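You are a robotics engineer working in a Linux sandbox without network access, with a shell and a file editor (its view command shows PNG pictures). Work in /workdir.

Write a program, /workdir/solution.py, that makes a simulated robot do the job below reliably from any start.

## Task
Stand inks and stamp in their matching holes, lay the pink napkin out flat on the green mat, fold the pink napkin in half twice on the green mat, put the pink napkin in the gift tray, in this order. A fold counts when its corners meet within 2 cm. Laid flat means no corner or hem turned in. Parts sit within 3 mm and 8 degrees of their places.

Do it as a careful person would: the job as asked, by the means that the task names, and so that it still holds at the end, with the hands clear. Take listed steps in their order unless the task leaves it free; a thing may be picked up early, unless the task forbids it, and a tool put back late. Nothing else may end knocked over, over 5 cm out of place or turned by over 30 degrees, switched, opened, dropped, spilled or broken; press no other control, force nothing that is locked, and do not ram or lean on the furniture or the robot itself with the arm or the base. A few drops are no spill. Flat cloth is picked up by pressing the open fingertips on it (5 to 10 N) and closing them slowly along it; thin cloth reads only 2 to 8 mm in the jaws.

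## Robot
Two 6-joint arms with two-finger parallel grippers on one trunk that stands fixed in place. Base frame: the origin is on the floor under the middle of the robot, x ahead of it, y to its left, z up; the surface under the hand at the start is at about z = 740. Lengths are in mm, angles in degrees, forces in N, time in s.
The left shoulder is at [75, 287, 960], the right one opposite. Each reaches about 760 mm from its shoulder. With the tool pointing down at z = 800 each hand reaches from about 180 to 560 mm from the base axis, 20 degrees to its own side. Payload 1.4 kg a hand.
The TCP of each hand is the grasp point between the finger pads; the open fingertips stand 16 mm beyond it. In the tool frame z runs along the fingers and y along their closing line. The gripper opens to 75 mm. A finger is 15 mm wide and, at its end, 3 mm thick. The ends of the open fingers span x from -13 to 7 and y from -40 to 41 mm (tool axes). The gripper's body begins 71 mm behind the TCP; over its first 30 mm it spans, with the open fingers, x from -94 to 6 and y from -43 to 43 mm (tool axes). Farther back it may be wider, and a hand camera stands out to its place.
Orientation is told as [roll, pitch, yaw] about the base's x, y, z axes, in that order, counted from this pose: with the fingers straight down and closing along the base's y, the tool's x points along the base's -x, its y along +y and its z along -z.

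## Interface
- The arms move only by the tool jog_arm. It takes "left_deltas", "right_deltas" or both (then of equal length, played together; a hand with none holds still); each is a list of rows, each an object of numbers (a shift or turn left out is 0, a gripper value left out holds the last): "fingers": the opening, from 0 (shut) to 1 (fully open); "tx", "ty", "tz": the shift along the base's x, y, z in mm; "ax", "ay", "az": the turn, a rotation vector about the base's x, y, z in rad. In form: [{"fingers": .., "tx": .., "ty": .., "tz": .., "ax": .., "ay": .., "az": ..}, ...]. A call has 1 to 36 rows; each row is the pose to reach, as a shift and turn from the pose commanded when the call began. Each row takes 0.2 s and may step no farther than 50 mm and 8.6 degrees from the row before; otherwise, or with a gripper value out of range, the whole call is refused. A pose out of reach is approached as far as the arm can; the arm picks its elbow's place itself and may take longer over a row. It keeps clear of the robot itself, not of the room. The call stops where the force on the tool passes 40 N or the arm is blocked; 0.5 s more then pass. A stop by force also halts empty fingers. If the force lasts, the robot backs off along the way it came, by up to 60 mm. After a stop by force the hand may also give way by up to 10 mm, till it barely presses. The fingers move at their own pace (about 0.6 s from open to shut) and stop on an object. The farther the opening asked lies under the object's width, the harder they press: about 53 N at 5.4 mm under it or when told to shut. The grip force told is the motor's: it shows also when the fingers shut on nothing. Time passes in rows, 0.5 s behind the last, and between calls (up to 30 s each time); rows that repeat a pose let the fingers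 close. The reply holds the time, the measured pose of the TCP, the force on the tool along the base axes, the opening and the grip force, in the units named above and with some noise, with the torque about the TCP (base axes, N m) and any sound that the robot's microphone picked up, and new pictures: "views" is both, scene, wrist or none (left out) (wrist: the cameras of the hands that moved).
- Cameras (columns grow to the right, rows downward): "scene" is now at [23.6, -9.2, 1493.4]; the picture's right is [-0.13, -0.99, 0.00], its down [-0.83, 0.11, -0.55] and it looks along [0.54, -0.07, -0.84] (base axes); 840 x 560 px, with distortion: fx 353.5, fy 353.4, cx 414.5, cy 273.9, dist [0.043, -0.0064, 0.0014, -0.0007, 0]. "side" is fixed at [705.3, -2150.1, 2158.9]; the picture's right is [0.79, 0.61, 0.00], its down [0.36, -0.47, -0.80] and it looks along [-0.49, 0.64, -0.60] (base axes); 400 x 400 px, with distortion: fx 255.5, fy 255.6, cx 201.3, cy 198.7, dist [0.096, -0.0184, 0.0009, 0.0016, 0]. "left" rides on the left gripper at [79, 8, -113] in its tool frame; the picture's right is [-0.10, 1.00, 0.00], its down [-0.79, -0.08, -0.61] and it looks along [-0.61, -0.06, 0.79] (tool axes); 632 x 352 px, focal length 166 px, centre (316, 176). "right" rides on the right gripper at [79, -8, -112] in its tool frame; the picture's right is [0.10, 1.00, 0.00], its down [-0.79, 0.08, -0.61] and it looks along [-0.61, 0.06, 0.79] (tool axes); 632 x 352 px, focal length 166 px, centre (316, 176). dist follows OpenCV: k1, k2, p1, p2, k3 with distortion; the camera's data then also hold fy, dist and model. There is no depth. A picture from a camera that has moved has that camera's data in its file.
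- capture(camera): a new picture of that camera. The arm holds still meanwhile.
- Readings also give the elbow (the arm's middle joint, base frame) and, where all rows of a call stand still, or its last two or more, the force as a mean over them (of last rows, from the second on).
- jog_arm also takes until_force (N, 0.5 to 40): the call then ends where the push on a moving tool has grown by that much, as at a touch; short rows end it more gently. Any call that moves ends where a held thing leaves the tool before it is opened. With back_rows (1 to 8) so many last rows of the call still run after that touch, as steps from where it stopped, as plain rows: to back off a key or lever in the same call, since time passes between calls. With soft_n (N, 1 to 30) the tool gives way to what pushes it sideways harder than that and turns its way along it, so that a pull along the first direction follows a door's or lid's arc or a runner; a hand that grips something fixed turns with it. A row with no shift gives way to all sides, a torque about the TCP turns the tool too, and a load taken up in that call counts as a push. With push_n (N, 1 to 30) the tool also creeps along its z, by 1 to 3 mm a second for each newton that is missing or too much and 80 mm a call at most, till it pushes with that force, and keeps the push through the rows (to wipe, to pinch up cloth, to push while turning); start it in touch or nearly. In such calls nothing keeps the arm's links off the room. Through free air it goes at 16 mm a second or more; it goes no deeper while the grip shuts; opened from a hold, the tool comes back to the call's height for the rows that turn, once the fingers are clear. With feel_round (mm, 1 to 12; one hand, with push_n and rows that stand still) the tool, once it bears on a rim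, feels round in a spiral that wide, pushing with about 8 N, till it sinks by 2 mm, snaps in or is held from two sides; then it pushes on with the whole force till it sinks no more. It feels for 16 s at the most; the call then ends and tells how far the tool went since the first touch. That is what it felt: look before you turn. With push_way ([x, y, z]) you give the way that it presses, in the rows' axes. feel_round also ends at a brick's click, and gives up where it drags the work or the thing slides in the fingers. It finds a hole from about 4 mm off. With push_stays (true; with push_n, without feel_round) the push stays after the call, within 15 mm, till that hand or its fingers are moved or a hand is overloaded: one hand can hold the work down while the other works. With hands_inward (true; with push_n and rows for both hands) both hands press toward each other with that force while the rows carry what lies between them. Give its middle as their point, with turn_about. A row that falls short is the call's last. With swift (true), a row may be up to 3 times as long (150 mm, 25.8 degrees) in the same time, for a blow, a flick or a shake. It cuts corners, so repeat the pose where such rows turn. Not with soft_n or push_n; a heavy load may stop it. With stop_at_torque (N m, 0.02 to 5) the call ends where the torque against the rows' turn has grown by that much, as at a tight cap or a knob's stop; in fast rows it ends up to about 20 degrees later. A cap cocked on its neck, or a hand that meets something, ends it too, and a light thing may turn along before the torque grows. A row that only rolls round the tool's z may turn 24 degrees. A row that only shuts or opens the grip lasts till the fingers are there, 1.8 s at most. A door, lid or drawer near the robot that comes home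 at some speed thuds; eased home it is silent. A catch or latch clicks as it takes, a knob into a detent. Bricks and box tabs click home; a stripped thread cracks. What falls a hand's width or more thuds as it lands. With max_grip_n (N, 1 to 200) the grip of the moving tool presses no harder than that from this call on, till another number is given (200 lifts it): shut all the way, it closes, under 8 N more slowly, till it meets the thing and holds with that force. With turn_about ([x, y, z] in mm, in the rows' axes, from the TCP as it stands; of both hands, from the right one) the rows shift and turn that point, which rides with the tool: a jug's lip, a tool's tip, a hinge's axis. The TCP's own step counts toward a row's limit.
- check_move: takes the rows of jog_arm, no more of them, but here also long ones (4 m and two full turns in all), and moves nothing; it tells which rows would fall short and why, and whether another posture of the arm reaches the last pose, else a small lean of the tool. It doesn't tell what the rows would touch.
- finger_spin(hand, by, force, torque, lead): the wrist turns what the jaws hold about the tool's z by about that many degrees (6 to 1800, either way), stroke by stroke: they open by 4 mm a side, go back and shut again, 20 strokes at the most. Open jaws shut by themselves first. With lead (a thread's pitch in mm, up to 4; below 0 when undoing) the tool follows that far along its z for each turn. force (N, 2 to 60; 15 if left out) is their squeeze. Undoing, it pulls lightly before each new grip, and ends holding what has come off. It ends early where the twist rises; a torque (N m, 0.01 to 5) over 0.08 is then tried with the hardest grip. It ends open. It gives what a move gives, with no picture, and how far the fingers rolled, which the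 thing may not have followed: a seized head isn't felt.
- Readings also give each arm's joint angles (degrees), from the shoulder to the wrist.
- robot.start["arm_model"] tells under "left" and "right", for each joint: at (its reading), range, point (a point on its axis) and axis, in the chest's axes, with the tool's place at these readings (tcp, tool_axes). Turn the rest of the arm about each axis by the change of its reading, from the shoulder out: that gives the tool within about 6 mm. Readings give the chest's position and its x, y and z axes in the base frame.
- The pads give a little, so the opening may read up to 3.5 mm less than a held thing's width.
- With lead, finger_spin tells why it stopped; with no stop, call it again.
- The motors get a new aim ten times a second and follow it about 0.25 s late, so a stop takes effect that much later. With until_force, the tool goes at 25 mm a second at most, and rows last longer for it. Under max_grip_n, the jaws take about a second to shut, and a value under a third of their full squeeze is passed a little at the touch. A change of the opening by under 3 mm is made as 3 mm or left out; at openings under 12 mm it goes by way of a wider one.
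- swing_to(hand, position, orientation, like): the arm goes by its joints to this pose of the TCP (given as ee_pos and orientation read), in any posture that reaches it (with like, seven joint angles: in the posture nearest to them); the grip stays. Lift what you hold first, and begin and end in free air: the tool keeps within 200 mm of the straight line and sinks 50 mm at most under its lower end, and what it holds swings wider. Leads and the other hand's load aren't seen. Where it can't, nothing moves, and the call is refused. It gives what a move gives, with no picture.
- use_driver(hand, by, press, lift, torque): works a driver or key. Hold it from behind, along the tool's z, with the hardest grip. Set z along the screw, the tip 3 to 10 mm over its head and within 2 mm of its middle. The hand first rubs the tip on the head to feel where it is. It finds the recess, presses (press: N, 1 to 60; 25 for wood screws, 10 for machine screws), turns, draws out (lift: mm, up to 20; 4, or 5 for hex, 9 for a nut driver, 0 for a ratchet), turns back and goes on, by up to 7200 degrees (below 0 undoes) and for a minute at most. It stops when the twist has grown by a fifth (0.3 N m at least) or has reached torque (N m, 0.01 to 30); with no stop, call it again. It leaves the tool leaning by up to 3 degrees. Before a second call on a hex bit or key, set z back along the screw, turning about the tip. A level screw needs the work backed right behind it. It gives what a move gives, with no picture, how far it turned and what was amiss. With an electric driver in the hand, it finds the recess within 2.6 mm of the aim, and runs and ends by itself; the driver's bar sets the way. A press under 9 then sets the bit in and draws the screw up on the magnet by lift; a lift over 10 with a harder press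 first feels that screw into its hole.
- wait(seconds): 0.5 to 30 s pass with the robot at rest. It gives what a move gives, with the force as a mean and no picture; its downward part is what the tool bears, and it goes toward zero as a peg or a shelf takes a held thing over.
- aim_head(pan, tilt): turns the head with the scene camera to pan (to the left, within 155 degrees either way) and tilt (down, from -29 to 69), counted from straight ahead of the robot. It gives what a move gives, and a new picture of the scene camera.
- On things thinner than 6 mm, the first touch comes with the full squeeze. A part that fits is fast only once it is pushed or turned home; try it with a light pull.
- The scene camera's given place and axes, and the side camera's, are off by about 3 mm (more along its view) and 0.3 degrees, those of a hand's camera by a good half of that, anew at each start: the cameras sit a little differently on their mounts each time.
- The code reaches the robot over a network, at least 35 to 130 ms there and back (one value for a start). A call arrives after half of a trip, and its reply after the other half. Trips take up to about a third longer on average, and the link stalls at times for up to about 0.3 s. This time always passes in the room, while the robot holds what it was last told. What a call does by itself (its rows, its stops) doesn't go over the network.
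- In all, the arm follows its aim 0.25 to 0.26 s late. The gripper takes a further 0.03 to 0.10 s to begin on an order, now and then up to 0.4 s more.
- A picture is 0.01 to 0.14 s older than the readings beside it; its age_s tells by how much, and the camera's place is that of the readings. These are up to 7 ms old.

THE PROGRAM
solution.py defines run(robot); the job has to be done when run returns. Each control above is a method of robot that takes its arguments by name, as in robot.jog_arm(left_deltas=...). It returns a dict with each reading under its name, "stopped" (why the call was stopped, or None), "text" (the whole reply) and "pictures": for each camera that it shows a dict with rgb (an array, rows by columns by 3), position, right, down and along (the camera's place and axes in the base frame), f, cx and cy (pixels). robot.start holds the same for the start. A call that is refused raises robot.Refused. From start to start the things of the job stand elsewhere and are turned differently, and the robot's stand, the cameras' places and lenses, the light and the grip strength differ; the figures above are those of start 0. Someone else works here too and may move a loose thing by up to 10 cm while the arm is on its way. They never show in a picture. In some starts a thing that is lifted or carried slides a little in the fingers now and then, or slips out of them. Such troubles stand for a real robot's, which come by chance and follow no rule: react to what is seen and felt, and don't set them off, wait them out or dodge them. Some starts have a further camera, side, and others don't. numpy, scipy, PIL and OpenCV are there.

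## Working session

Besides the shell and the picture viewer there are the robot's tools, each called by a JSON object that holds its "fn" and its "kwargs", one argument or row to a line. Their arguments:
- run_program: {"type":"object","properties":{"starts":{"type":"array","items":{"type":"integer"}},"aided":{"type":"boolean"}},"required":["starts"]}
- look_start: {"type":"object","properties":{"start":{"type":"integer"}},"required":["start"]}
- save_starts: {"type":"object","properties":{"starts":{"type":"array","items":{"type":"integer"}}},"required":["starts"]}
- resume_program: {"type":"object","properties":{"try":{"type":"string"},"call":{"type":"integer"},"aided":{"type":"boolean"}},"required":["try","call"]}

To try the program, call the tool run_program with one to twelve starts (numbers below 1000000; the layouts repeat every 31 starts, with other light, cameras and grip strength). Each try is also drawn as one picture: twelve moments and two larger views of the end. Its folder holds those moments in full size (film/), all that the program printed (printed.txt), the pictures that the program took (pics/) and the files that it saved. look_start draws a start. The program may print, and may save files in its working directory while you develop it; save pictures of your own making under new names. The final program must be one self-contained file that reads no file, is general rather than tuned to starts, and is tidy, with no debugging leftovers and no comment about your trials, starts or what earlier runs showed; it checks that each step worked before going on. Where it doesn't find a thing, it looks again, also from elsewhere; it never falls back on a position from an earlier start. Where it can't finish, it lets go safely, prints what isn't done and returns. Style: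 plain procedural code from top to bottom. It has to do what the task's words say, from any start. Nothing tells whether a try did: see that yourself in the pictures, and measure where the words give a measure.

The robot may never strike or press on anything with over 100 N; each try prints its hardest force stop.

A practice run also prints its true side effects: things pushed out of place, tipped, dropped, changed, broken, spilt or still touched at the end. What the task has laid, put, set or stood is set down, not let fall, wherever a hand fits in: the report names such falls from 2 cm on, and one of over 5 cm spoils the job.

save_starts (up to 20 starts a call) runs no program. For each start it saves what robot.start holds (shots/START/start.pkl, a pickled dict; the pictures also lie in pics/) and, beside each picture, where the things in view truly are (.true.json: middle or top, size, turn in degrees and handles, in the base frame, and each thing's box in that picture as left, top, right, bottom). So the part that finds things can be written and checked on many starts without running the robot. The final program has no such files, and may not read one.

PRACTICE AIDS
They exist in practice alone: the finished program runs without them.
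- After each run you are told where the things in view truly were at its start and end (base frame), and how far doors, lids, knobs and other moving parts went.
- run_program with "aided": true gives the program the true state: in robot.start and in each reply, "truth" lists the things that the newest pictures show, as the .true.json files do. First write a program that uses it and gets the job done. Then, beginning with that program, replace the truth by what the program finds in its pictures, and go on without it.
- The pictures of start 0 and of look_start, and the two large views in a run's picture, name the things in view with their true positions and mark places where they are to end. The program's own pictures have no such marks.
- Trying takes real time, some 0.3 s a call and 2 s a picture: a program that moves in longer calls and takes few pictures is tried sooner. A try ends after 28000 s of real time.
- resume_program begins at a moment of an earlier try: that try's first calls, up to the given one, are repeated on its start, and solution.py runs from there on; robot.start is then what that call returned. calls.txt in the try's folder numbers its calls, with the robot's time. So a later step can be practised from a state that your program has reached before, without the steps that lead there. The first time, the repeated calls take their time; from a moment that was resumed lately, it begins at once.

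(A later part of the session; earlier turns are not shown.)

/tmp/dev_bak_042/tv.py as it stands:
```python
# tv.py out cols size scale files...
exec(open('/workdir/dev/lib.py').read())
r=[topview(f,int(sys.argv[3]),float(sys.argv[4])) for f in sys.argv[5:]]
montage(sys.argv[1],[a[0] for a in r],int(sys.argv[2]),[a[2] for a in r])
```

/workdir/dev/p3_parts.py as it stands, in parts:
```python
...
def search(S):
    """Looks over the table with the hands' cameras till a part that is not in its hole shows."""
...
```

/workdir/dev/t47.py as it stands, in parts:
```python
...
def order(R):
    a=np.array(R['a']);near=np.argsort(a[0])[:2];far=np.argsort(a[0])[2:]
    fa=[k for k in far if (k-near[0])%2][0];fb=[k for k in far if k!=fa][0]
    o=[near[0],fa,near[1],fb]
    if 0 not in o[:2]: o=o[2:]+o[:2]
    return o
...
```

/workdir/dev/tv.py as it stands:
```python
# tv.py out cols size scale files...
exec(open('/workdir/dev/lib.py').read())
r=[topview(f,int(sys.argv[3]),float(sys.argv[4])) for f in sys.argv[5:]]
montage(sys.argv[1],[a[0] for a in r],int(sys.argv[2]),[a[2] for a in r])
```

View /tmp/a.png

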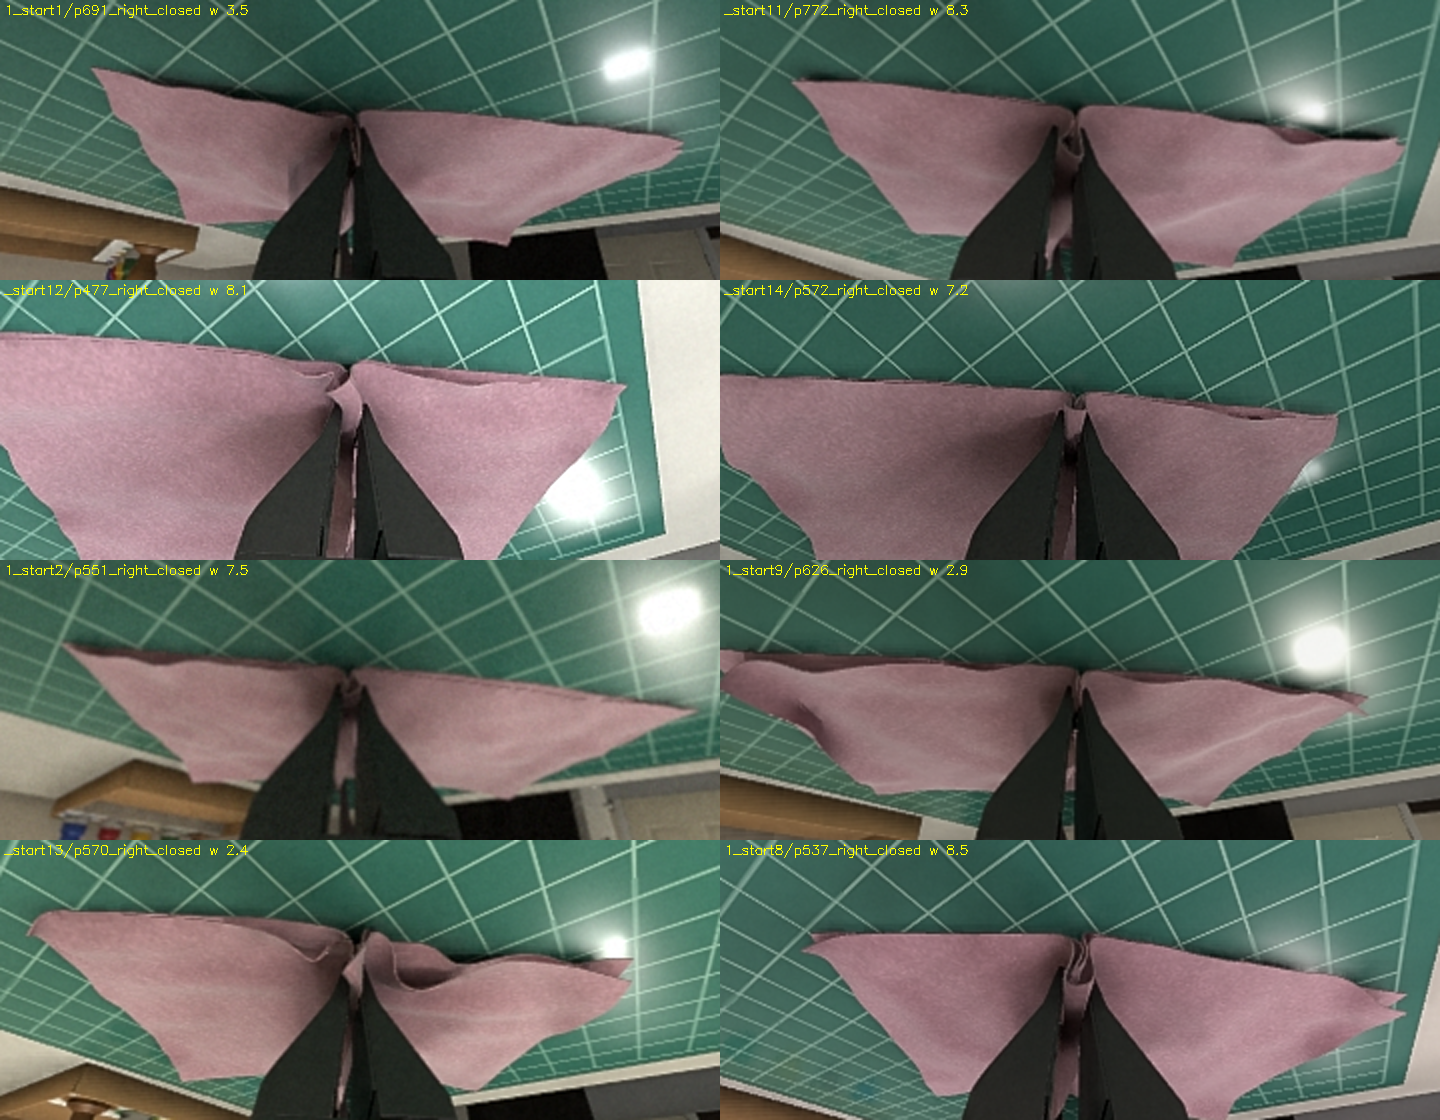

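```bash
cd /workdir/dev; cat > t49.py <<'E'
import sys;sys.argv=['x','091']
exec(open('t47.py').read().split("if __name__")[0])
rows=[]
for R in T:
    if R['v']!=1: continue
    o=order(R);a,p,c=[np.array(R[k])[:,o] for k in 'apc']
    if R['w'][1]==0 or (c-a)[0][0]<5 or a[0,1]-a[0,0]<265: continue
    h0=-R['m'][1][1];h1=-R['mc'][1][1];l0=R['m'][0][1];l1=R['mc'][0][1]
    drag=(p-a)[0].mean();cm=(c-p)[0];ga,gb=cm[0]-cm[1],cm[2]-cm[3];top=0 if ga>gb else 2
    rows.append([R['n'],R['opening'],R['F']['right'],R['leans'][1],R['insets'][1],R['speed'],h0,drag,h1-h0,cm[top:top+2].mean()-(h1-h0),cm.mean()-(h1-h0),max(ga,gb),abs(ga-gb),R['w'][1],R['m'][1][3],R['m'][1][2],R['m'][1][0], R['F']['left'],R['leans'][0],R['insets'][0],l0,l1-l0,R['w'][0],(c-a)[1][[0,2]].mean()-(c-a)[1][[1,3]].mean()])
A=np.array(rows);np.set_printoptions(precision=1)
names='n op F lean inset speed miss0 drag shift slipTop slipAll gather diff w roll z fwd FL leanL insL missL shiftL wL dy'.split()
print(' '.join('%6s'%n for n in names))
for r in A[np.lexsort((A[:,3],A[:,2]))]: print(' '.join('%6.1f'%v if i in(6,7,8,9,10,13,14,15,20,21,22) else '%6.0f'%v for i,v in enumerate(r)))
print('sd',dict(zip(names,A.std(0).round(1).tolist())))
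E
python3 t49.py
```

```text
     n     op      F   lean  inset  speed  miss0   drag  shift slipTop slipAll gather   diff      w   roll      z    fwd     FL  leanL   insL  missL shiftL     wL     dy
     2     60      3      0     18      9   -3.2    0.0    1.2   -2.4   -1.6     47      5    3.6    0.7   -0.4      3      6     40     18   -1.5    0.9    2.2     -7
     1     60      3      4     18      5   -3.6    0.0    2.2    0.6    0.3     47      3    7.9    0.3    0.0      2     10     36     18    0.1    0.6    5.1     -2
     9     60      3      4     24      3   -0.4   -0.2   -0.6    2.3    2.1     40      3    3.3    0.3   -0.6      1     16     40     18    2.5   -0.6    6.6      3
     3     52      3     12     18      9    0.9    0.0   -0.4   -0.6   -1.1     37     11    2.4   -0.3    2.8     -1     16     36     24   -0.7   -1.2    6.6    -12
     6     70      3     12     18      5   -1.2    0.0    0.0    1.5    1.0     57      8    2.8    0.1    1.8     -0      6     36     24   -1.6    0.6    2.4    -15
     9     60      3     16     18      5   -1.9    0.0    3.1   12.5    8.4     37     16    2.9    0.5    1.1      2     10     32     18    0.6  -12.4    4.3    -19
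     3     60      3     20     24      3    1.4   -0.2   -2.2    0.5    1.2     31      3    8.9   -0.3    3.0      0      6     36     24   -0.2   10.2    2.3     -7
     2     60      3     24     24      9    1.2    0.0   -0.5   -5.9   -3.5     62     18    2.8   -0.3    1.8      1      6     40     32    0.5    8.7    2.4     13
     2     70      3     28     24      5   -0.5    0.0    1.5   -3.5   -3.7     53      4    9.0    0.1    1.8     -1     10     28     24   -3.6    7.8    7.3      1
    11     70      6      4     24      5   -1.2    0.0    0.5    1.1    2.6     50      7    4.3    0.5   -0.7      3     10     40     18    0.3    9.9    3.4     13
     0     52      6      4     18      5   -1.7    0.0    1.6   -1.2   -0.8     36      4    7.2    0.3    1.1      0     16     36     24   -0.9   -1.0    3.2     -5
     9     60      6      4     24      9   -2.1    0.1   -0.1    3.8    5.0     52      2    2.9    0.3   -0.7      1     16     40     18    2.1   -3.4    4.2     -9
     7     70      6      8     24      9   -3.8   -1.6   -0.4    4.4    3.8     16      5    1.8    0.6    2.1     -3     10     40     24    3.9    0.1    2.1    -14
     4     60      6     12     18      3   -3.2    0.0    1.9    1.7    2.2     60      9    2.8    0.4   -0.1      2      6     36     32   -2.8    1.6    3.4     -4
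     3     60      6     12     18      3   -1.3    0.0   -3.4    8.4    6.8     35      5    2.6   -0.1    0.4      0     16     40     32    2.5    1.1    2.6    -10
     4     52      6     20     24      3   -6.4    0.0    3.4   -7.2   -5.9     36      6    2.8    1.3   -2.3      1      6     40     32   -0.7   -0.2    2.3     -3
     7     70      6     20     18      5   -3.3    0.0    7.1   -1.2   -2.1     69     22    2.2    0.7    1.1      2     16     28     24   -5.1   -1.1    0.0     -1
     2     60      6     20     18      3    1.7    0.1   -0.5   -4.9   -5.2     46      0    5.5   -0.5    2.4     -1      6     32     24    2.7   -2.1    0.0      4
    12     52      6     28     24      5   -1.3    0.0    1.6    0.7    3.1     31     11    2.7    0.2    1.6     -2      6     32     32   -1.3    0.0    6.1      4
     2     52      6     28     24      5    0.3   -0.3    1.7   -5.6   -4.6     32      3    6.9    0.0    1.4     -0     16     32     24   -8.3   -1.2    5.3     -2
     1     60     10      4     24      9   -0.3    0.0    0.8   12.8   12.7     39      7    2.4    0.0    1.6      1     16     40     24    0.2   -1.7    2.1    -15
     7     60     10      4     18      9   -2.0    0.2    0.6    6.3    4.5     34      8    7.0    0.4   -1.4      1     10     40     24   -2.1    0.9    5.4     -7
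     5     52     10      4     24      9   -3.9    0.0    1.1    4.3    3.9     29      0    7.3    0.5   -0.9     -1      6     40     18    0.9   -0.7    2.2    -10
     4     70     10      4     24      9   -2.7    0.2    2.0   -1.0   -2.3     61      2    7.8    0.4   -0.8      1     10     40     18    2.6   -1.8    4.0      4
     2     70     10     12     18      5   -2.8    0.0    1.0    0.7   -0.0     55      4    4.1    0.5   -0.1     -0      6     40     32   -1.6   -1.1    5.3      4
     8     60     10     16     18      9   -0.6    0.0   -1.4    7.7    6.4     24      5    8.4   -0.0   -0.0     -1     10     40     32    0.4    0.4    7.6      5
     0     70     10     20     18      3   -0.7    0.0   -1.9   -2.3   -2.0     62      9    8.3    0.3   -3.8      2     16     40     32   -1.3    1.0    3.2      6
    13     60     10     20     24      3    0.7    0.0    0.1   18.4   13.6     46     14    2.5   -0.1    0.2     -1      6     32     18   -3.4    1.1    0.0    -11
     5     60     10     24     24      3   -0.9    1.0   -1.3   -2.6   -1.3     50     15    3.6    0.1    0.6      0     10     40     32    2.3   -1.7    2.4      1
     0     70     10     28     18      5    0.8    0.0   -3.9   -6.3   -3.6     70     12    3.5   -0.4    2.4     -2     10     28     24   -2.8   -1.0    4.2     12
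     5     70     10     28     18      9   -1.7    0.0    2.0   -0.5    0.1     61      4    7.8    0.3    0.4     -1     10     20     18   -2.0    6.5    2.2      4
     0     52     10     28     18      5   -1.3   -0.2    1.8   -1.4   -2.0     40      5    7.5    0.1    1.7     -2     10     20     24    1.4   -0.7    4.8      3
     2     60     10     28     18      9   -1.8   -0.2   -2.9    3.5    4.0     44     13    3.1   -0.1    1.6     -2      6     24     32   -0.3    0.5    2.2      4
     3     60     16      4     18      3   -3.2    0.0    2.3    2.4    2.8     51      8    9.0    0.4   -2.0      4     16     40     24    0.3   -0.4    7.0     -9
     4     60     16     12     18      9   -1.9    0.0    0.0    0.5    1.8     44     13    2.8    0.1    2.4     -0     16     40     32   -0.5   -1.4    3.1      3
     3     52     16     12     18      5    0.3    0.7   -1.8    4.3    3.1     40      4    2.8    0.1   -2.5      0      6     36     32   -1.3    0.0    5.0      1
     3     70     16     16     18      9   -0.6   -0.1    3.1    5.3    5.7     69      5    3.2    0.0   -1.1      0     16     40     24    0.9    2.9    2.8    -13
     6     52     16     16     24      3   -0.7    0.0   -3.3   -4.9   -3.3     34      6    3.2    0.3   -1.6     -1     16     40     18    2.3    1.1    3.6      1
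     1     70     16     20     24      9   -5.4   -0.2   -0.1   -2.1   -2.1     51      2    5.1    1.1   -5.3      2     16     36     18   -2.7    4.0    4.4      3
     8     52     16     20     24      3   -0.7    0.0   -0.2    5.7    4.4     41      1    2.4    0.3   -0.8      1      6     36     18   -1.2    1.7    4.8    -12
     0     52     24      4     24      5   -8.8    0.0    1.2   -0.5    0.7     42      7    8.1    1.7   -7.4      3      6     40     18   -1.7    1.6    2.1     -3
     1     70     24      4     18      3   -6.8    0.0    3.3   -5.4   -3.4     54      6    4.6    1.8   -6.6      3      6     40     18    0.3   -0.8    2.9     -8
     4     60     24      4     18      9   -7.7    0.2    0.4   -2.4    0.2     50     15    7.8    1.8   -6.2      5      6     36     18   -3.7    1.2    2.5      4
     2     70     24     20     24      5   -0.6    0.6    1.4    0.5    1.3     62     12    4.5    0.3   -2.7      0      6     36     24    1.1   -2.0    3.1     -4
     0     52     24     20     18      3   -9.2    0.2    3.1    1.7    1.7     50     18    7.6    1.7   -6.8      0     10     28     18   -4.1   -0.4    0.0      1
     4     70     24     20     18      3   -6.4    0.0    3.6    0.3   -2.5     51      3    3.1    1.0   -2.3     -2     10     28     18    2.9   -3.2    1.5     -6
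     0     52     24     24     18      3   -4.8   -0.4   -6.9    5.6    5.5     44      9    2.9    0.8   -5.0     -0     16     28     18   -6.3   -0.1    8.8      3
     2     60     24     28     18      3   -6.3    0.4   -3.3   -3.6   -1.0     42      4    9.0    1.6  -10.5     -2     10     32     32   -2.1    0.1    6.4      1
sd {'n': 3.3, 'op': 6.9, 'F': 7.1, 'lean': 8.9, 'inset': 3.0, 'speed': 2.5, 'miss0': 2.6, 'drag': 0.3, 'shift': 2.4, 'slipTop': 5.1, 'slipAll': 4.2, 'gather': 11.9, 'diff': 5.1, 'w': 2.4, 'roll': 0.6, 'z': 3.0, 'fwd': 1.7, 'FL': 4.1, 'leanL': 5.5, 'insL': 5.6, 'missL': 2.5, 'shiftL': 3.6, 'wL': 2.0, 'dy': 7.6}
```

```bash
cd /workdir/dev; grep -n "max_grip" p*.py | cut -c1-200; cat p6_tray.py; cat t44.py; grep -h "centred" ../runs/090_start*/printed.txt | awk '{print $5,$6+$7,($6-$7)/2}' | awk '$2<327&&$2>310{n[$1]++;s[$1]+=$3;q[$1]+=$3*$3} END{for(k in n)print k,n[k],s[k]/n[k],sqrt(q[k]/n[k]-(s[k]/n[k])^2)}'
```

```text
# ---------------------------------------------------------------- moving the tray, and putting the napkin in it

# Where the tray can be held: (u, v) on a wall and the wall's way in degrees.
WALL_GRIPS = ([(u, v, way) for u in (-103, 103) for v in (-45, -15, 20, 60, 105) for way in (-90, 90)]
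              + [(u, 138, way) for u in (-60, 0, 60) for way in (0, 180)])
WALL_OPENING = 20.0
# The way of the fingertips in towing the packet in, as (distance from the middle of the tray's floor, height).
TOW = ((180, 50), (100, 52), (20, 36), (-50, 20), (-106, 16))


def with_tray(S, frame):
    """The scene as it would be with the tray in another frame."""
    scene = dict(S, tray=frame)
    scene['feet'] = {colour: hole_place(scene, colour) for colour in S['placed']}
    return scene


def on_wall(frame, hold, height):
    """The left hand's pose with its fingertips astride the tray's wall, at a height over the rim."""
    u, v, way, lean = hold
    return tips_at(from_frame(frame, [u, v], RIM_Z + height), tool(np.degrees(frame[2]) + way, lean))


def way_between(start, goal, count):
    return np.linspace(start, np.r_[goal[:2], start[2] + wrap(goal[2] - start[2], 2 * np.pi)], count)


def wall_grip(S, goal, packet=None):
    """The best (cost, hold) for carrying the tray to a frame, with the fingers clear of a packet that lies in it."""
    points = hand_points(WALL_OPENING)
    points, best = points[points[:, 2] < -20], (np.inf, None)
    scenes = [with_tray(S, frame) for frame in way_between(S['tray'], goal, 3)]
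    for u, v, way in WALL_GRIPS:
        bias = np.hypot(u, v + 30) / 6 - 17 + abs(v + 30) / 15
        if packet is not None:
            bias += 3 * max(22 - np.linalg.norm(packet - from_frame(S['tray'], [u, v], 0)[:2], axis=1).min(), 0)
        for lean in sorted(range(-15, 42, 4), key=lambda lean: abs(lean - 5)):
            cost = bias + abs(lean - 5) / 5
            for scene in scenes:
                if cost < best[0]:
                    cost += max(strain(scene, 'left', on_wall(scene['tray'], (u, v, way, lean), z), points) for z in (-16, 40))
            best = min(best, (cost, (u, v, way, lean)), key=lambda entry: entry[0])
    return best


def carry_tray(S, goal, packet=None):
    """Lifts the tray a little by its wall and sets it down in another frame."""
    cost, hold = wall_grip(S, goal, packet)
    say('carry tray', S['tray'] * [1, 1, 57.3], goal * [1, 1, 57.3], cost, hold)  #DEV
    frames = way_between(S['tray'], goal, 6)
    if cost > 150 or not travel(S, 'left', on_wall(frames[0], hold, 15), hold=1, fingers={'left': WALL_OPENING}):
        return
    settle(S, ['left'], 2, 3)
    move(S, {'left': on_wall(frames[0], hold, -15)}, step=10, hold=1)
    settle(S, ['left'], 2.5, 2)
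    if miss(S, 'left')[2] < 6:
        grip(S, {'left': [13, 7, 0, 0]}, rows=4)
        say('wall', width(S, 'left'), miss(S, 'left'))  #DEV
        if (0.9 < width(S, 'left') < 9 and move(S, {'left': on_wall(frames[0], hold, 3)}, step=6, hold=1)
                and move(S, {'left': [on_wall(frame, hold, 3) for frame in frames[1:]]}, step=12, turn=3, hold=2)):
            settle(S, ['left'], 3, 2)
        p, R = S['aim']['left']
        move(S, {'left': (at(p, on_wall(goal, hold, -17)[0][2]), R)}, step=6, hold=2)
    let_go(S, 'left', WALL_OPENING)


def move_tray(S, goal, within=12.0, loaded=False):
    """Brings the tray to a frame and checks that it got there.  loaded: the folded napkin lies in it."""
    for count in range(5):
        pic = look_for_tray(S)
        off = S['tray'] - goal
        say('tray off', off[:2], wrap(np.degrees(off[2])))  #DEV
        if np.linalg.norm(off[:2]) < within and abs(wrap(np.degrees(off[2]))) < within / 2:
            return True
        if count < 4:
            packet = napkin_outline(pic, S['mat'], FLOOR_Z + 10) if loaded else None
            steps = [frame for frame in way_between(S['tray'], goal, 4)[:0:-1] if wall_grip(S, frame, packet)[0] < 90]
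            carry_tray(S, steps[0] if steps else goal, packet)
    return False


def tray_faults(S, frames):
    """By how many mm the tray, in each of these frames, would come too near the wall, the trunk or the table's edge."""
    rim = in_frames(frames, oblong(-TRAY_HALF[0], *TRAY_HALF))
    return np.maximum([rim[..., 1].max(1) - S['mat'][1] - WALL_FROM_MAT + 25, TRUNK_X + 25 - rim[..., 0].min(1),
                       S['mat'][0] - 165 - frames[:, 0]], 0).sum(0)


def make_room(S):
    """Moves the tray to the left where it, or what stands in it, is in the way of the work on the mat."""
    def lack(frames):
        rim = in_frames(frames, oblong(-TRAY_HALF[0], *TRAY_HALF))[..., 1].min(1)
        holes = in_frames(frames, list(HOLES.values()))[..., 1].min(1)
        return np.maximum(max(S['mat'][1] + 200, 130) - rim, max(S['mat'][1] + 230, 230) - holes)

    if lack(S['tray'][None])[0] > 0:
        changes = grid([-40, 0, 40], np.arange(10, 330, 10), np.radians(np.arange(-90, 91, 10)))
        frames = S['tray'] + changes
        costs = 2 * np.maximum(lack(frames) + 25, 0) + 5 * tray_faults(S, frames) + np.abs(changes) @ [0.1, 0.1, 12]
        move_tray(S, min(frames[np.argsort(costs)[:12]], key=lambda frame: wall_grip(S, frame)[0] // 20), 20)


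def closed_corner(line):
    """The frame at the packet's near left corner, where all its layers join; its x runs along the diagonal."""
    corners = four_corners(line)
    middle = corners.mean(0)
    corner = corners[((corners - middle) @ toward(115)).argmax()]
    frame = np.r_[corner, np.radians(heading(middle - corner))]
    return np.r_[from_frame(frame, [to_frame(frame, line)[:, 0].min(), 0], 0)[:2], frame[2]]


def towing(S, frame, ahead, height):
    """The pose of the left hand with its fingertips on a frame's x axis, and closing along it."""
    point, yaw = from_frame(frame, [ahead, 0], MAT_Z + height), wrap(np.degrees(frame[2]) + 110, 180) - 20
    return max((tips_at(point, tool(yaw, lean)) for lean in range(4, 42, 2)), key=lambda pose: min(margin(S, 'left', *pose), 8))


def nip(S, corner, inside):
    """Grips the packet's corner: one finger rests on it, and the other one comes up to that from outside."""
    openings = np.linspace(inside + 10, 0, 7)
    above = [towing(S, corner, inside - openings[0] / 2, height) for height in (50, 15)]
    if not (travel(S, 'left', above[0], hold=1, fingers={'left': openings[0]}) and move(S, {'left': above[1]}, step=15, hold=1)):
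        return False
    settle(S, ['left'], 2, 3)
    a = nap()  #DEV
    poses = [pressing(S, 'left', towing(S, corner, inside - opening / 2, 2), 2.5) for opening in openings]
    move(S, {'left': poses[0]}, step=8, hold=2)
    if not move(S, {'left': poses[1:]}, hold=2, fingers={'left': openings[1:]}):
        grip(S, {'left': 0})
    say('nip', inside, corner * [1, 1, 57.3], width(S, 'left'), to_frame(corner, tips(S, 'left')), gaps().max(), (to_frame(corner, nap()) - to_frame(corner, a)).T.round().tolist())  #DEV
    return move(S, {'left': towing(S, corner, inside - 8, 12)}, step=8, hold=1) and holds_cloth(S, 'left')


def lane(tray, slant):
    """The frame in the middle of the tray's floor whose x runs to one (slant 1) or the other (-1) of its free corners."""
    return np.r_[from_frame(tray, FLOOR_MIDDLE, 0)[:2], tray[2] + np.radians(90 + 45 * slant)]


def dock(S, corner):
    """The frame for the tray that has a free corner just before the packet's corner, and the slant of the lane from there."""
    options = []
    for swerve, slant in grid(np.arange(-40, 21, 4), [-1, 1]):
        way = corner[2] + np.radians(swerve)
        turn = way - np.radians(90 + 45 * slant)
        frame = np.r_[from_frame(np.r_[from_frame(np.r_[corner[:2], way], [-190, 0], 0)[:2], turn], -FLOOR_MIDDLE, 0)[:2], turn]
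        cost = abs(swerve) / 2 + abs(wrap(np.degrees(turn - S['tray'][2]))) / 15 + tray_faults(S, frame[None])[0] / 2
        cost += strain(with_tray(S, frame), 'left', towing(S, lane(frame, slant), *TOW[-1]), hand_points(20))
        options.append((cost, frame, slant, swerve))
    say('dock', [(round(c), (f * [1, 1, 57.3]).round().tolist(), int(w), int(v)) for c, f, w, v in sorted(options, key=lambda o: o[0])[:3]])  #DEV
    options = sorted(options, key=lambda option: option[0])[:5]
    return min(options, key=lambda option: option[0] + min(wall_grip(S, option[1])[0], 60))[1:3]


def put_in_tray(S, line):
    """Brings the tray up to the packet, and tows that by its closed corner over the wall.  True if it lies neatly inside."""
    for inside in (25, 28, 25, 31):
        look_for_tray(S)
        frame, slant = dock(S, closed_corner(line))
        if not move_tray(S, frame, 14):
            raise Trouble('the tray cannot be brought up to the napkin')
        line = look_at_napkin(S, z=CLOTH_Z + 4)
        checkpoint(S, 'staged%d' % DEV['calls'])  #DEV
        S['last'] = lane(S['tray'], slant)  #DEV
        if misfit(line, 158, 156) > 22:
            return False
        if nip(S, closed_corner(line), inside):
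            move(S, {'left': [towing(S, lane(S['tray'], slant), *stage) for stage in TOW]}, step=10, turn=4, hold=2)
        release(S, ['left'], 20, 12)
        S['tag'] = 'tray'  #DEV
        line = look_at_napkin(S, z=CLOTH_Z + 4)
        judged(S, line)  #DEV
        if off_tray(S, line).min() < 1:
            return lies_in_tray(S, line)
    return False


def lies_in_tray(S, line):
    say('in tray', within_floor(S, line).min().round(), misfit(line, 160, 156))  #DEV
    return within_floor(S, line).min() > -12 and misfit(line, 160, 156) < 30


def take_out(S):
    """Lifts a napkin that has come to lie badly off the tray, and lays it on the mat."""
    for _ in range(4):
        look_for_tray(S)
        line = look_at_napkin(S)
        if off_tray(S, line).min() > 0:
            return
        cost, *bite = bite_near(S, 'left', line, line.mean(0) + S['dice'].normal(0, 15, 2))
        frame = best_frame(S, frames_round(S, np.arange(0, 360, 30)), oblong(0, 300, 80), [('left', (0, 0), 500), ('left', (330, 0), 520)])
        if cost < np.inf and pinch(S, {'left': bite}, 34, 6):
            lay(S, frame, 330, {'left': (0, None)})
        release(S)
exec(open('/workdir/dev/lib.py').read())
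for st,n,m in ((0,543,572),(1,428,463),(3,438,475),(5,423,450),(7,747,787),(11,479,514),(13,399,435),(15,482,515),(16,545,577),(17,570,598)):
    d='/workdir/runs/082_start%d/'%st
    for k,(ck,num,f) in enumerate((('ck_flat%d.pkl'%n,n,plan_first_fold),('ck_fold1_%d.pkl'%m,m,plan_second_fold))):
        S=load(d+ck)[0];line=load(glob.glob(d+'p%03d_head*'%num)[0])[0]['line']
        t=time.time();c,fr,h,w,s=f(S,line);t=time.time()-t
        if fr is None: print(st,k+1,"none",(s*[1,1,57.3]).round());continue
        rolls=[[round(np.degrees(np.arcsin(to_frame(np.r_[0,0,fr[2]],carrying(S,k,fr,h[k],*top)[1][1][:2,2])[0]))) for k in SIDES] for top in w]
        print(st,S['mat'][:2].round(),k+1,round(c),(s*[1,1,57.3]).round(),(fr*[1,1,57.3]).round().astype(int).tolist(),[(int(v[1]),int(v[2])) for v in h.values()],w[0],rolls,'%.1fs'%t)
left 27 -0.525926 2.10534
right 38 0.438158 2.52335
```

```bash
cd /workdir/dev; python3 - <<'E'
import glob,re,ast,numpy as np,collections
D=collections.defaultdict(list)
for f in glob.glob('../runs/09[01]_start*/printed.txt'):
    for l in open(f):
        m=re.search(r'\] pinch (\d+) (\S+) .*?\)\] (\[\[\[.*\]\]\]) (\[.*\])',l)
        if m:
            ms=ast.literal_eval(m.group(3))
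            for x in ms[0]: D[m.group(1),m.group(2)].append(x+[len(ms)])
for k,v in D.items():
    v=np.array(v);print(k,len(v),v.mean(0).round(1),v.std(0).round(1),np.percentile(np.abs(v[:,:2]),[90,98],axis=0).round().tolist())
E
grep -h "JUDGE fold1" ../runs/091_start*/printed.txt | cut -c1-150; for d in ../runs/091_start*; do echo -n "$d "; grep -E "checkpoint (parts|fold1)" $d/printed.txt | head -3 | sed 's/checkpoint//' | tr '\n' ' '; echo; done
```

```text
('34', '6') 123 [-1.2 -0.1  1.4] [3.1 1.5 0.6] [[6.0, 2.0], [8.0, 4.0]]
('34', '8') 136 [-1.  -0.1  1.8] [3.  2.2 0.9] [[6.0, 4.0], [7.0, 6.0]]
('44', '12') 19 [-1.5 -0.5  1.6] [2.4 3.3 0.9] [[4.0, 6.0], [6.0, 8.0]]
('44', '7') 66 [ 0.7 -0.5  2. ] [1.4 3.  0.9] [[3.0, 5.0], [3.0, 7.0]]
('70', '10') 40 [-0.7  0.3  2. ] [2.9 2.9 0.8] [[5.0, 5.0], [5.0, 7.0]]
('44', '10') 11 [-0.4 -0.3  1.5] [3.8 1.  0.7] [[6.0, 1.0], [8.0, 2.0]]
[680 1131s r1370] JUDGE fold1 [ 13  21 312 313 325 299] rect [160 327] area 222 sides [328 155 317 152] [[138, 138, 130, 147], [156, 142, -170, -157]]
[761 1250s r1512] JUDGE fold1 [311 312   9   9 318 305] rect [160 322] area 223 sides [321 158 317 155] [[158, 175, 170, 159], [161, -150, -157, 155]]
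[466 759s r851] JUDGE fold1 [  7   4 317 313 316 314] rect [158 320] area 221 sides [317 152 318 155] [[127, 134, 147, 145], [159, 160, -157, -154]] [
[546 881s r1088] JUDGE fold1 [311 314   9   5 310 315] rect [159 319] area 223 sides [318 156 317 158] [[142, 133, 128, 139], [-159, 153, 152, -163]] 
[559 927s r1281] JUDGE fold1 [  7   4 311 315 318 309] rect [157 322] area 222 sides [321 154 316 156] [[134, 134, 144, 147], [159, 152, -159, -157]] 
[493 799s r984] JUDGE fold1 [ 15  56 313 269 310 273] rect [159 321] area 221 sides [320 152 314 155] [[119, 131, 141, 105], [149, 152, -161, -119]] [
[540 883s r1054] JUDGE fold1 [  1   5 316 310 316 311] rect [158 321] area 222 sides [320 151 315 159] [[138, 137, 138, 136], [151, 151, -166, -160]] 
[583 961s r1080] JUDGE fold1 [310 312   7   3 315 307] rect [163 319] area 223 sides [319 153 317 159] [[136, 147, 152, 138], [157, -153, -158, 154]] 
[563 941s r1298] JUDGE fold1 [315 310   2   5 314 311] rect [159 318] area 223 sides [315 158 318 157] [[134, 144, 146, 131], [157, -159, -158, 152]] 
[506 837s r1030] JUDGE fold1 [314 316   5   3 313 316] rect [158 320] area 223 sides [317 158 316 156] [[148, 139, 137, 147], [-157, 158, 157, -159]] 
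[512 831s r1069] JUDGE fold1 [306 313  18  10 314 306] rect [160 321] area 222 sides [314 157 318 157] [[148, 167, 165, 148], [158, -148, -155, 158]] 
[615 1038s r1334] JUDGE fold1 [ 11  19 315 305 314 306] rect [159 318] area 222 sides [316 152 318 160] [[164, 165, 157, 156], [-160, -161, 154, 145]]
../runs/091_start1 [310 437s r376]  parts [680 1131s r1370]  fold1_680 
../runs/091_start11 [318 450s r386]  parts [761 1250s r1512]  fold1_761 
../runs/091_start12 [313 462s r393]  parts [466 759s r851]  fold1_466 
../runs/091_start13 [319 458s r415]  parts [546 881s r1088]  fold1_546 
../runs/091_start14 [313 464s r415]  parts [559 927s r1281]  fold1_559 
../runs/091_start19 [334 491s r449]  parts [493 799s r984]  fold1_493 
../runs/091_start2 [325 480s r395]  parts [540 883s r1054]  fold1_540 
../runs/091_start31 [382 574s r484]  parts [583 961s r1080]  fold1_583 
../runs/091_start38 [312 457s r416]  parts [563 941s r1298]  fold1_563 
../runs/091_start4 [303 453s r425]  parts [506 837s r1030]  fold1_506 
../runs/091_start8 [304 440s r409]  parts [512 831s r1069]  fold1_512 
../runs/091_start9 [298 446s r381]  parts [615 1038s r1334]  fold1_615 
```

```bash
cd /workdir/dev; for s in 1 19 8 9 11 13; do echo "== $s"; grep -B14 -m1 "JUDGE fold1" ../runs/091_start$s/printed.txt | grep -vE "checkpoint|open 0|blunt|NOTE" | sed 's/^\[[0-9 sr]*\] //' | cut -c1-210; done; python3 tv.py /tmp/a.png 4 380 1.1 $(for s in 1 19 8 9; do ls ../runs/091_start$s/p*_head_*.pkl | sort -V | grep -B2 -m1 fold1 | head -1; done) $(for s in 1 19 8 9; do ls ../runs/091_start$s/p*_head_fold1.pkl | sort -V | head -1; done)
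```

```text
== 1
dragged [[-8, 8, 7, -6], [8, -8, -11, 6]] [314 301 303 311 442 426]
RESULT stretch [313 304 303 309 442 427] area 0.999 rough 8.0 depth [-3. -1. -3. -2.] z [ 1. 13. 12.  4.]
fold 12 [425.1   6.8   0.5] [345.6  54.6 -43. ] {'left': [137.0, -90.0, 1.0], 'right': [-137.0, 90.0, 1.0]} (300, 167, 36)
before [[154, -150, -154, 155], [158, 144, -159, -155]] [ 1 13 12  4] [24.1, 24.1] [[-1, -1, 1], [1, 1, 2]]
centred left 156.3 163.0
centred right 165.3 156.4
pinch 44 7 [('l', [421, 144, -90, 1]), ('r', [422, -130, 90, 1])] [[[2, 1], [0, 1]]] [1.8, 1.8]
pinched [[135, -128, -128, 134], [156, 143, -166, -157]] [ 1 14 11  3] [1.8, 1.8] [[2, -3, 1], [1, -1, -1]]
hanging [[295, 287, 283, 326], [150, 141, -166, -154]] [17 21 31 25] [1.8, 1.8] [[-1, 1, -9], [-1, 1, -5]]
touched [[191, 182, 161, 194], [148, 133, -173, -162]] [1 1 1 1] [1.8, 1.8] [[-7, -3, -10], [-5, -5, -7]]
laid [[138, 138, 130, 146], [156, 142, -172, -158]] [1 1 1 5] [1.8, 1.8] [[-6, -1, -7], [-1, -1, -2]]
JUDGE fold1 [ 13  21 312 313 325 299] rect [160 327] area 222 sides [328 155 317 152] [[138, 138, 130, 147], [156, 142, -170, -157]] [1 1 1 5]
== 19
ironed {'left': 2, 'right': 3} [0, 3] [[-3, -1, -2], [-3, -1, -1]] [[-2, 0], [1, 0]] [[0, 0], [0, 0], [0, 0], [-9, -17]] [ 1.  1. 13. 25.] [ 1.  1. 13.  0.]
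RESULT ironN [304 314 313 307 439 437] area 1.006 rough 5.0 depth [-3. -5.  2. -3.] z [ 1.  1. 13.  7.]
fold 12 [432.4 -50.9   2.7] [350.7  51.2 -47. ] {'left': [137.0, -90.0, 1.0], 'right': [-137.0, 90.0, 1.0]} (300, 167, 36)
before [[-161, 154, 152, -155], [150, 155, -158, -155]] [ 1  1 13  7] [0.0, 0.0] [[-1, -1, 2], [1, -2, 3]]
centred left 154.4 159.2
centred right 162.8 160.4
pinch 44 7 [('l', [423, 86, -87, 1]), ('r', [438, -188, 93, 1])] [[[-1, -5], [-1, 4]], [[1, -2], [2, 0]]] [1.7, 2.2]
pinched [[-140, 137, 132, -131], [151, 153, -159, -157]] [ 2  1 14  9] [1.7, 2.2] [[1, 1, 0], [3, 1, 3]]
hanging [[282, 290, 332, 287], [147, 145, -155, -148]] [17 28 33 23] [1.7, 2.2] [[2, -2, -1], [1, 0, -1]]
touched [[127, 138, 188, 139], [157, 150, -152, -122]] [1 9 8 1] [1.7, 2.2] [[-4, -2, -7], [-1, 0, -3]]
laid [[119, 131, 141, 105], [149, 152, -161, -119]] [ 0  9 13  1] [1.7, 2.2] [[-6, 0, -6], [-3, 0, 0]]
JUDGE fold1 [ 15  56 313 269 310 273] rect [159 321] area 221 sides [320 152 314 155] [[119, 131, 141, 105], [149, 152, -161, -119]] [ 0  8 12  1]
== 8
dragged [[61, 7, -12, -4], [62, -9, -14, 4]] [309 305 313 302 439 429]
RESULT combN [309 306 312 302 439 429] area 1.008 rough 7.2 depth [-1.  3. -4. -0.] z [ 8. 13. 14. 14.]
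fold 14 [488.3  28.2   0.9] [403.3  54.4 -43. ] {'left': [138.0, -90.0, 1.0], 'right': [-138.0, 90.0, 1.0]} (270, 167, 36)
before [[159, 155, -157, -150], [151, -155, -155, 147]] [ 8 13 14 14] [24.0, 24.0] [[-1, 0, 5], [1, -1, 1]]
centred left 158.6 155.5
centred right 159.4 158.8
pinch 44 7 [('l', [488, 166, -89, 1]), ('r', [490, -109, 91, 1])] [[[0, -3], [0, 7]], [[2, -1], [2, 0]]] [2.0, 1.9]
pinched [[141, 138, -139, -127], [150, -155, -154, 149]] [ 8 13 13 14] [2.0, 1.9] [[2, -1, 0], [0, -1, -3]]
hanging [[276, 296, 250, 253], [156, -145, -145, 142]] [32 29 24 28] [2.0, 1.9] [[3, -2, 3], [1, 3, -2]]
touched [[183, 194, 152, 174], [145, -158, -148, 145]] [ 6 10 -1  1] [2.0, 1.9] [[-6, -2, -8], [-1, 0, 2]]
JUDGE fold1 [306 313  18  10 314 306] rect [160 321] area 222 sides [314 157 318 157] [[148, 167, 165, 148], [158, -148, -155, 158]] [11 16 -1  1]
== 9
RESULT combN [306 309 305 313 439 432] area 0.996 rough 7.1 depth [ 1. -3. -2.  3.] z [11.  1.  1. 13.]
fold 12 [429.1 -13.7   0. ] [347.9  61.8 -43. ] {'left': [136.0, -90.0, 1.0], 'right': [-136.0, 90.0, 1.0]} (300, 167, 36)
before [[153, -156, -160, 153], [-158, -153, 152, 148]] [11  1  1 13] [23.9, 23.9] [[2, 4, 16], [-2, 0, 8]]
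centred left 154.5 158.5
centred right 159.4 157.3
stopped: stopped in row 7 (right hand): the held thing left the tool; the commanded pose is now the measured one
pinch 44 7 [('l', [427, 122, -90, 1]), ('r', [428, -149, 90, 1])] [[[-3, -8], [2, 0]], [[3, 1], [2, 2]]] [1.8, 2.1]
pinched [[134, -138, -141, 138], [-160, -157, 155, 145]] [11  1  1 15] [1.8, 2.1] [[0, 0, -2], [0, 0, -1]]
hanging [[311, 301, 302, 335], [-161, -158, 150, 141]] [26 19 10 24] [1.8, 2.2] [[0, 2, -7], [-1, 0, -4]]
touched [[193, 177, 186, 191], [-163, -163, 148, 140]] [ 9  1  1 10] [1.8, 2.2] [[-8, 2, -11], [-5, 2, -6]]
JUDGE fold1 [ 11  19 315 305 314 306] rect [159 318] area 222 sides [316 152 318 160] [[164, 165, 157, 156], [-160, -161, 154, 145]] [13  2  1 18]
== 11
RESULT ironN [310 309 313 310 445 432] area 1.008 rough 4.0 depth [-1. -2. -2. -2.] z [3. 1. 8. 9.]
fold 12 [427.7  39.6  -1.2] [350.  63. -43.] {'left': [137.0, -90.0, 1.0], 'right': [-137.0, 90.0, 1.0]} (300, 167, 36)
before [[154, 156, -156, -156], [160, -149, -160, 150]] [3 1 8 9] [0.0, 0.0] [[1, -2, -2], [0, 2, -4]]
centred left 153.4 157.1
centred right 162.2 154.5
pinch 44 7 [('l', [429, 177, -91, 1]), ('r', [421, -97, 89, 1])] [[[0, -2], [3, -1]]] [2.1, 2.1]
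pinched [[137, 135, -139, -139], [158, -156, -158, 151]] [3 1 8 9] [2.1, 2.1] [[0, 0, -2], [2, 2, -3]]
hanging [[322, 304, 296, 289], [159, -147, -156, 149]] [27 25 18 20] [2.1, 2.1] [[0, 0, 0], [-1, -1, -5]]
touched [[179, 179, 180, 171], [152, -152, -161, 148]] [ 1  1 -1  1] [2.1, 2.1] [[-6, -1, -9], [-7, -1, -8]]
JUDGE fold1 [311 312   9   9 318 305] rect [160 322] area 223 sides [321 158 317 155] [[158, 175, 170, 159], [161, -150, -157, 155]] [ 8 -1 -1  1]
== 13
RESULT combN [311 304 312 317 438 441] area 1.004 rough 4.7 depth [-4. -1. -4. -3.] z [4. 1. 1. 2.]
fold 23 [486.3   8.9   0.2] [398.7  56.4 -43. ] {'left': [137.0, -90.0, 1.0], 'right': [-137.0, 90.0, 1.0]} (240, 167, 36)
before [[-161, -154, 158, 150], [-147, 157, 154, -163]] [4 1 1 2] [24.0, 24.0] [[0, -3, -1], [-1, -2, 3]]
centred left 157.0 158.4
centred right 162.6 155.0
stopped: stopped in row 8 (right hand): the held thing left the tool; the commanded pose is now the measured one
pinch 44 7 [('l', [485, 145, -90, 1]), ('r', [483, -128, 90, 1])] [[[1, 0], [0, 3]], [[-2, -3], [0, -1]], [[0, 0], [1, 0]]] [1.6, 1.6]
pinched [[-143, -129, 135, 132], [-147, 160, 157, -159]] [4 1 1 1] [1.6, 1.6] [[2, 1, 1], [0, 1, -1]]
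hanging [[236, 247, 244, 265], [-152, 152, 156, -152]] [15 27 31 26] [1.6, 1.6] [[-1, 0, -3], [-1, 1, -4]]
touched [[185, 177, 174, 183], [-160, 149, 147, -167]] [1 8 6 3] [1.6, 1.6] [[-12, 0, -14], [-3, 0, -6]]
laid [[142, 133, 128, 139], [-159, 153, 153, -163]] [1 9 2 2] [1.6, 1.6] [[-6, -2, -2], [-3, 0, -1]]
JUDGE fold1 [311 314   9   5 310 315] rect [159 319] area 223 sides [318 156 317 158] [[142, 133, 128, 139], [-159, 153, 152, -163]] [1 9 2 2]
```

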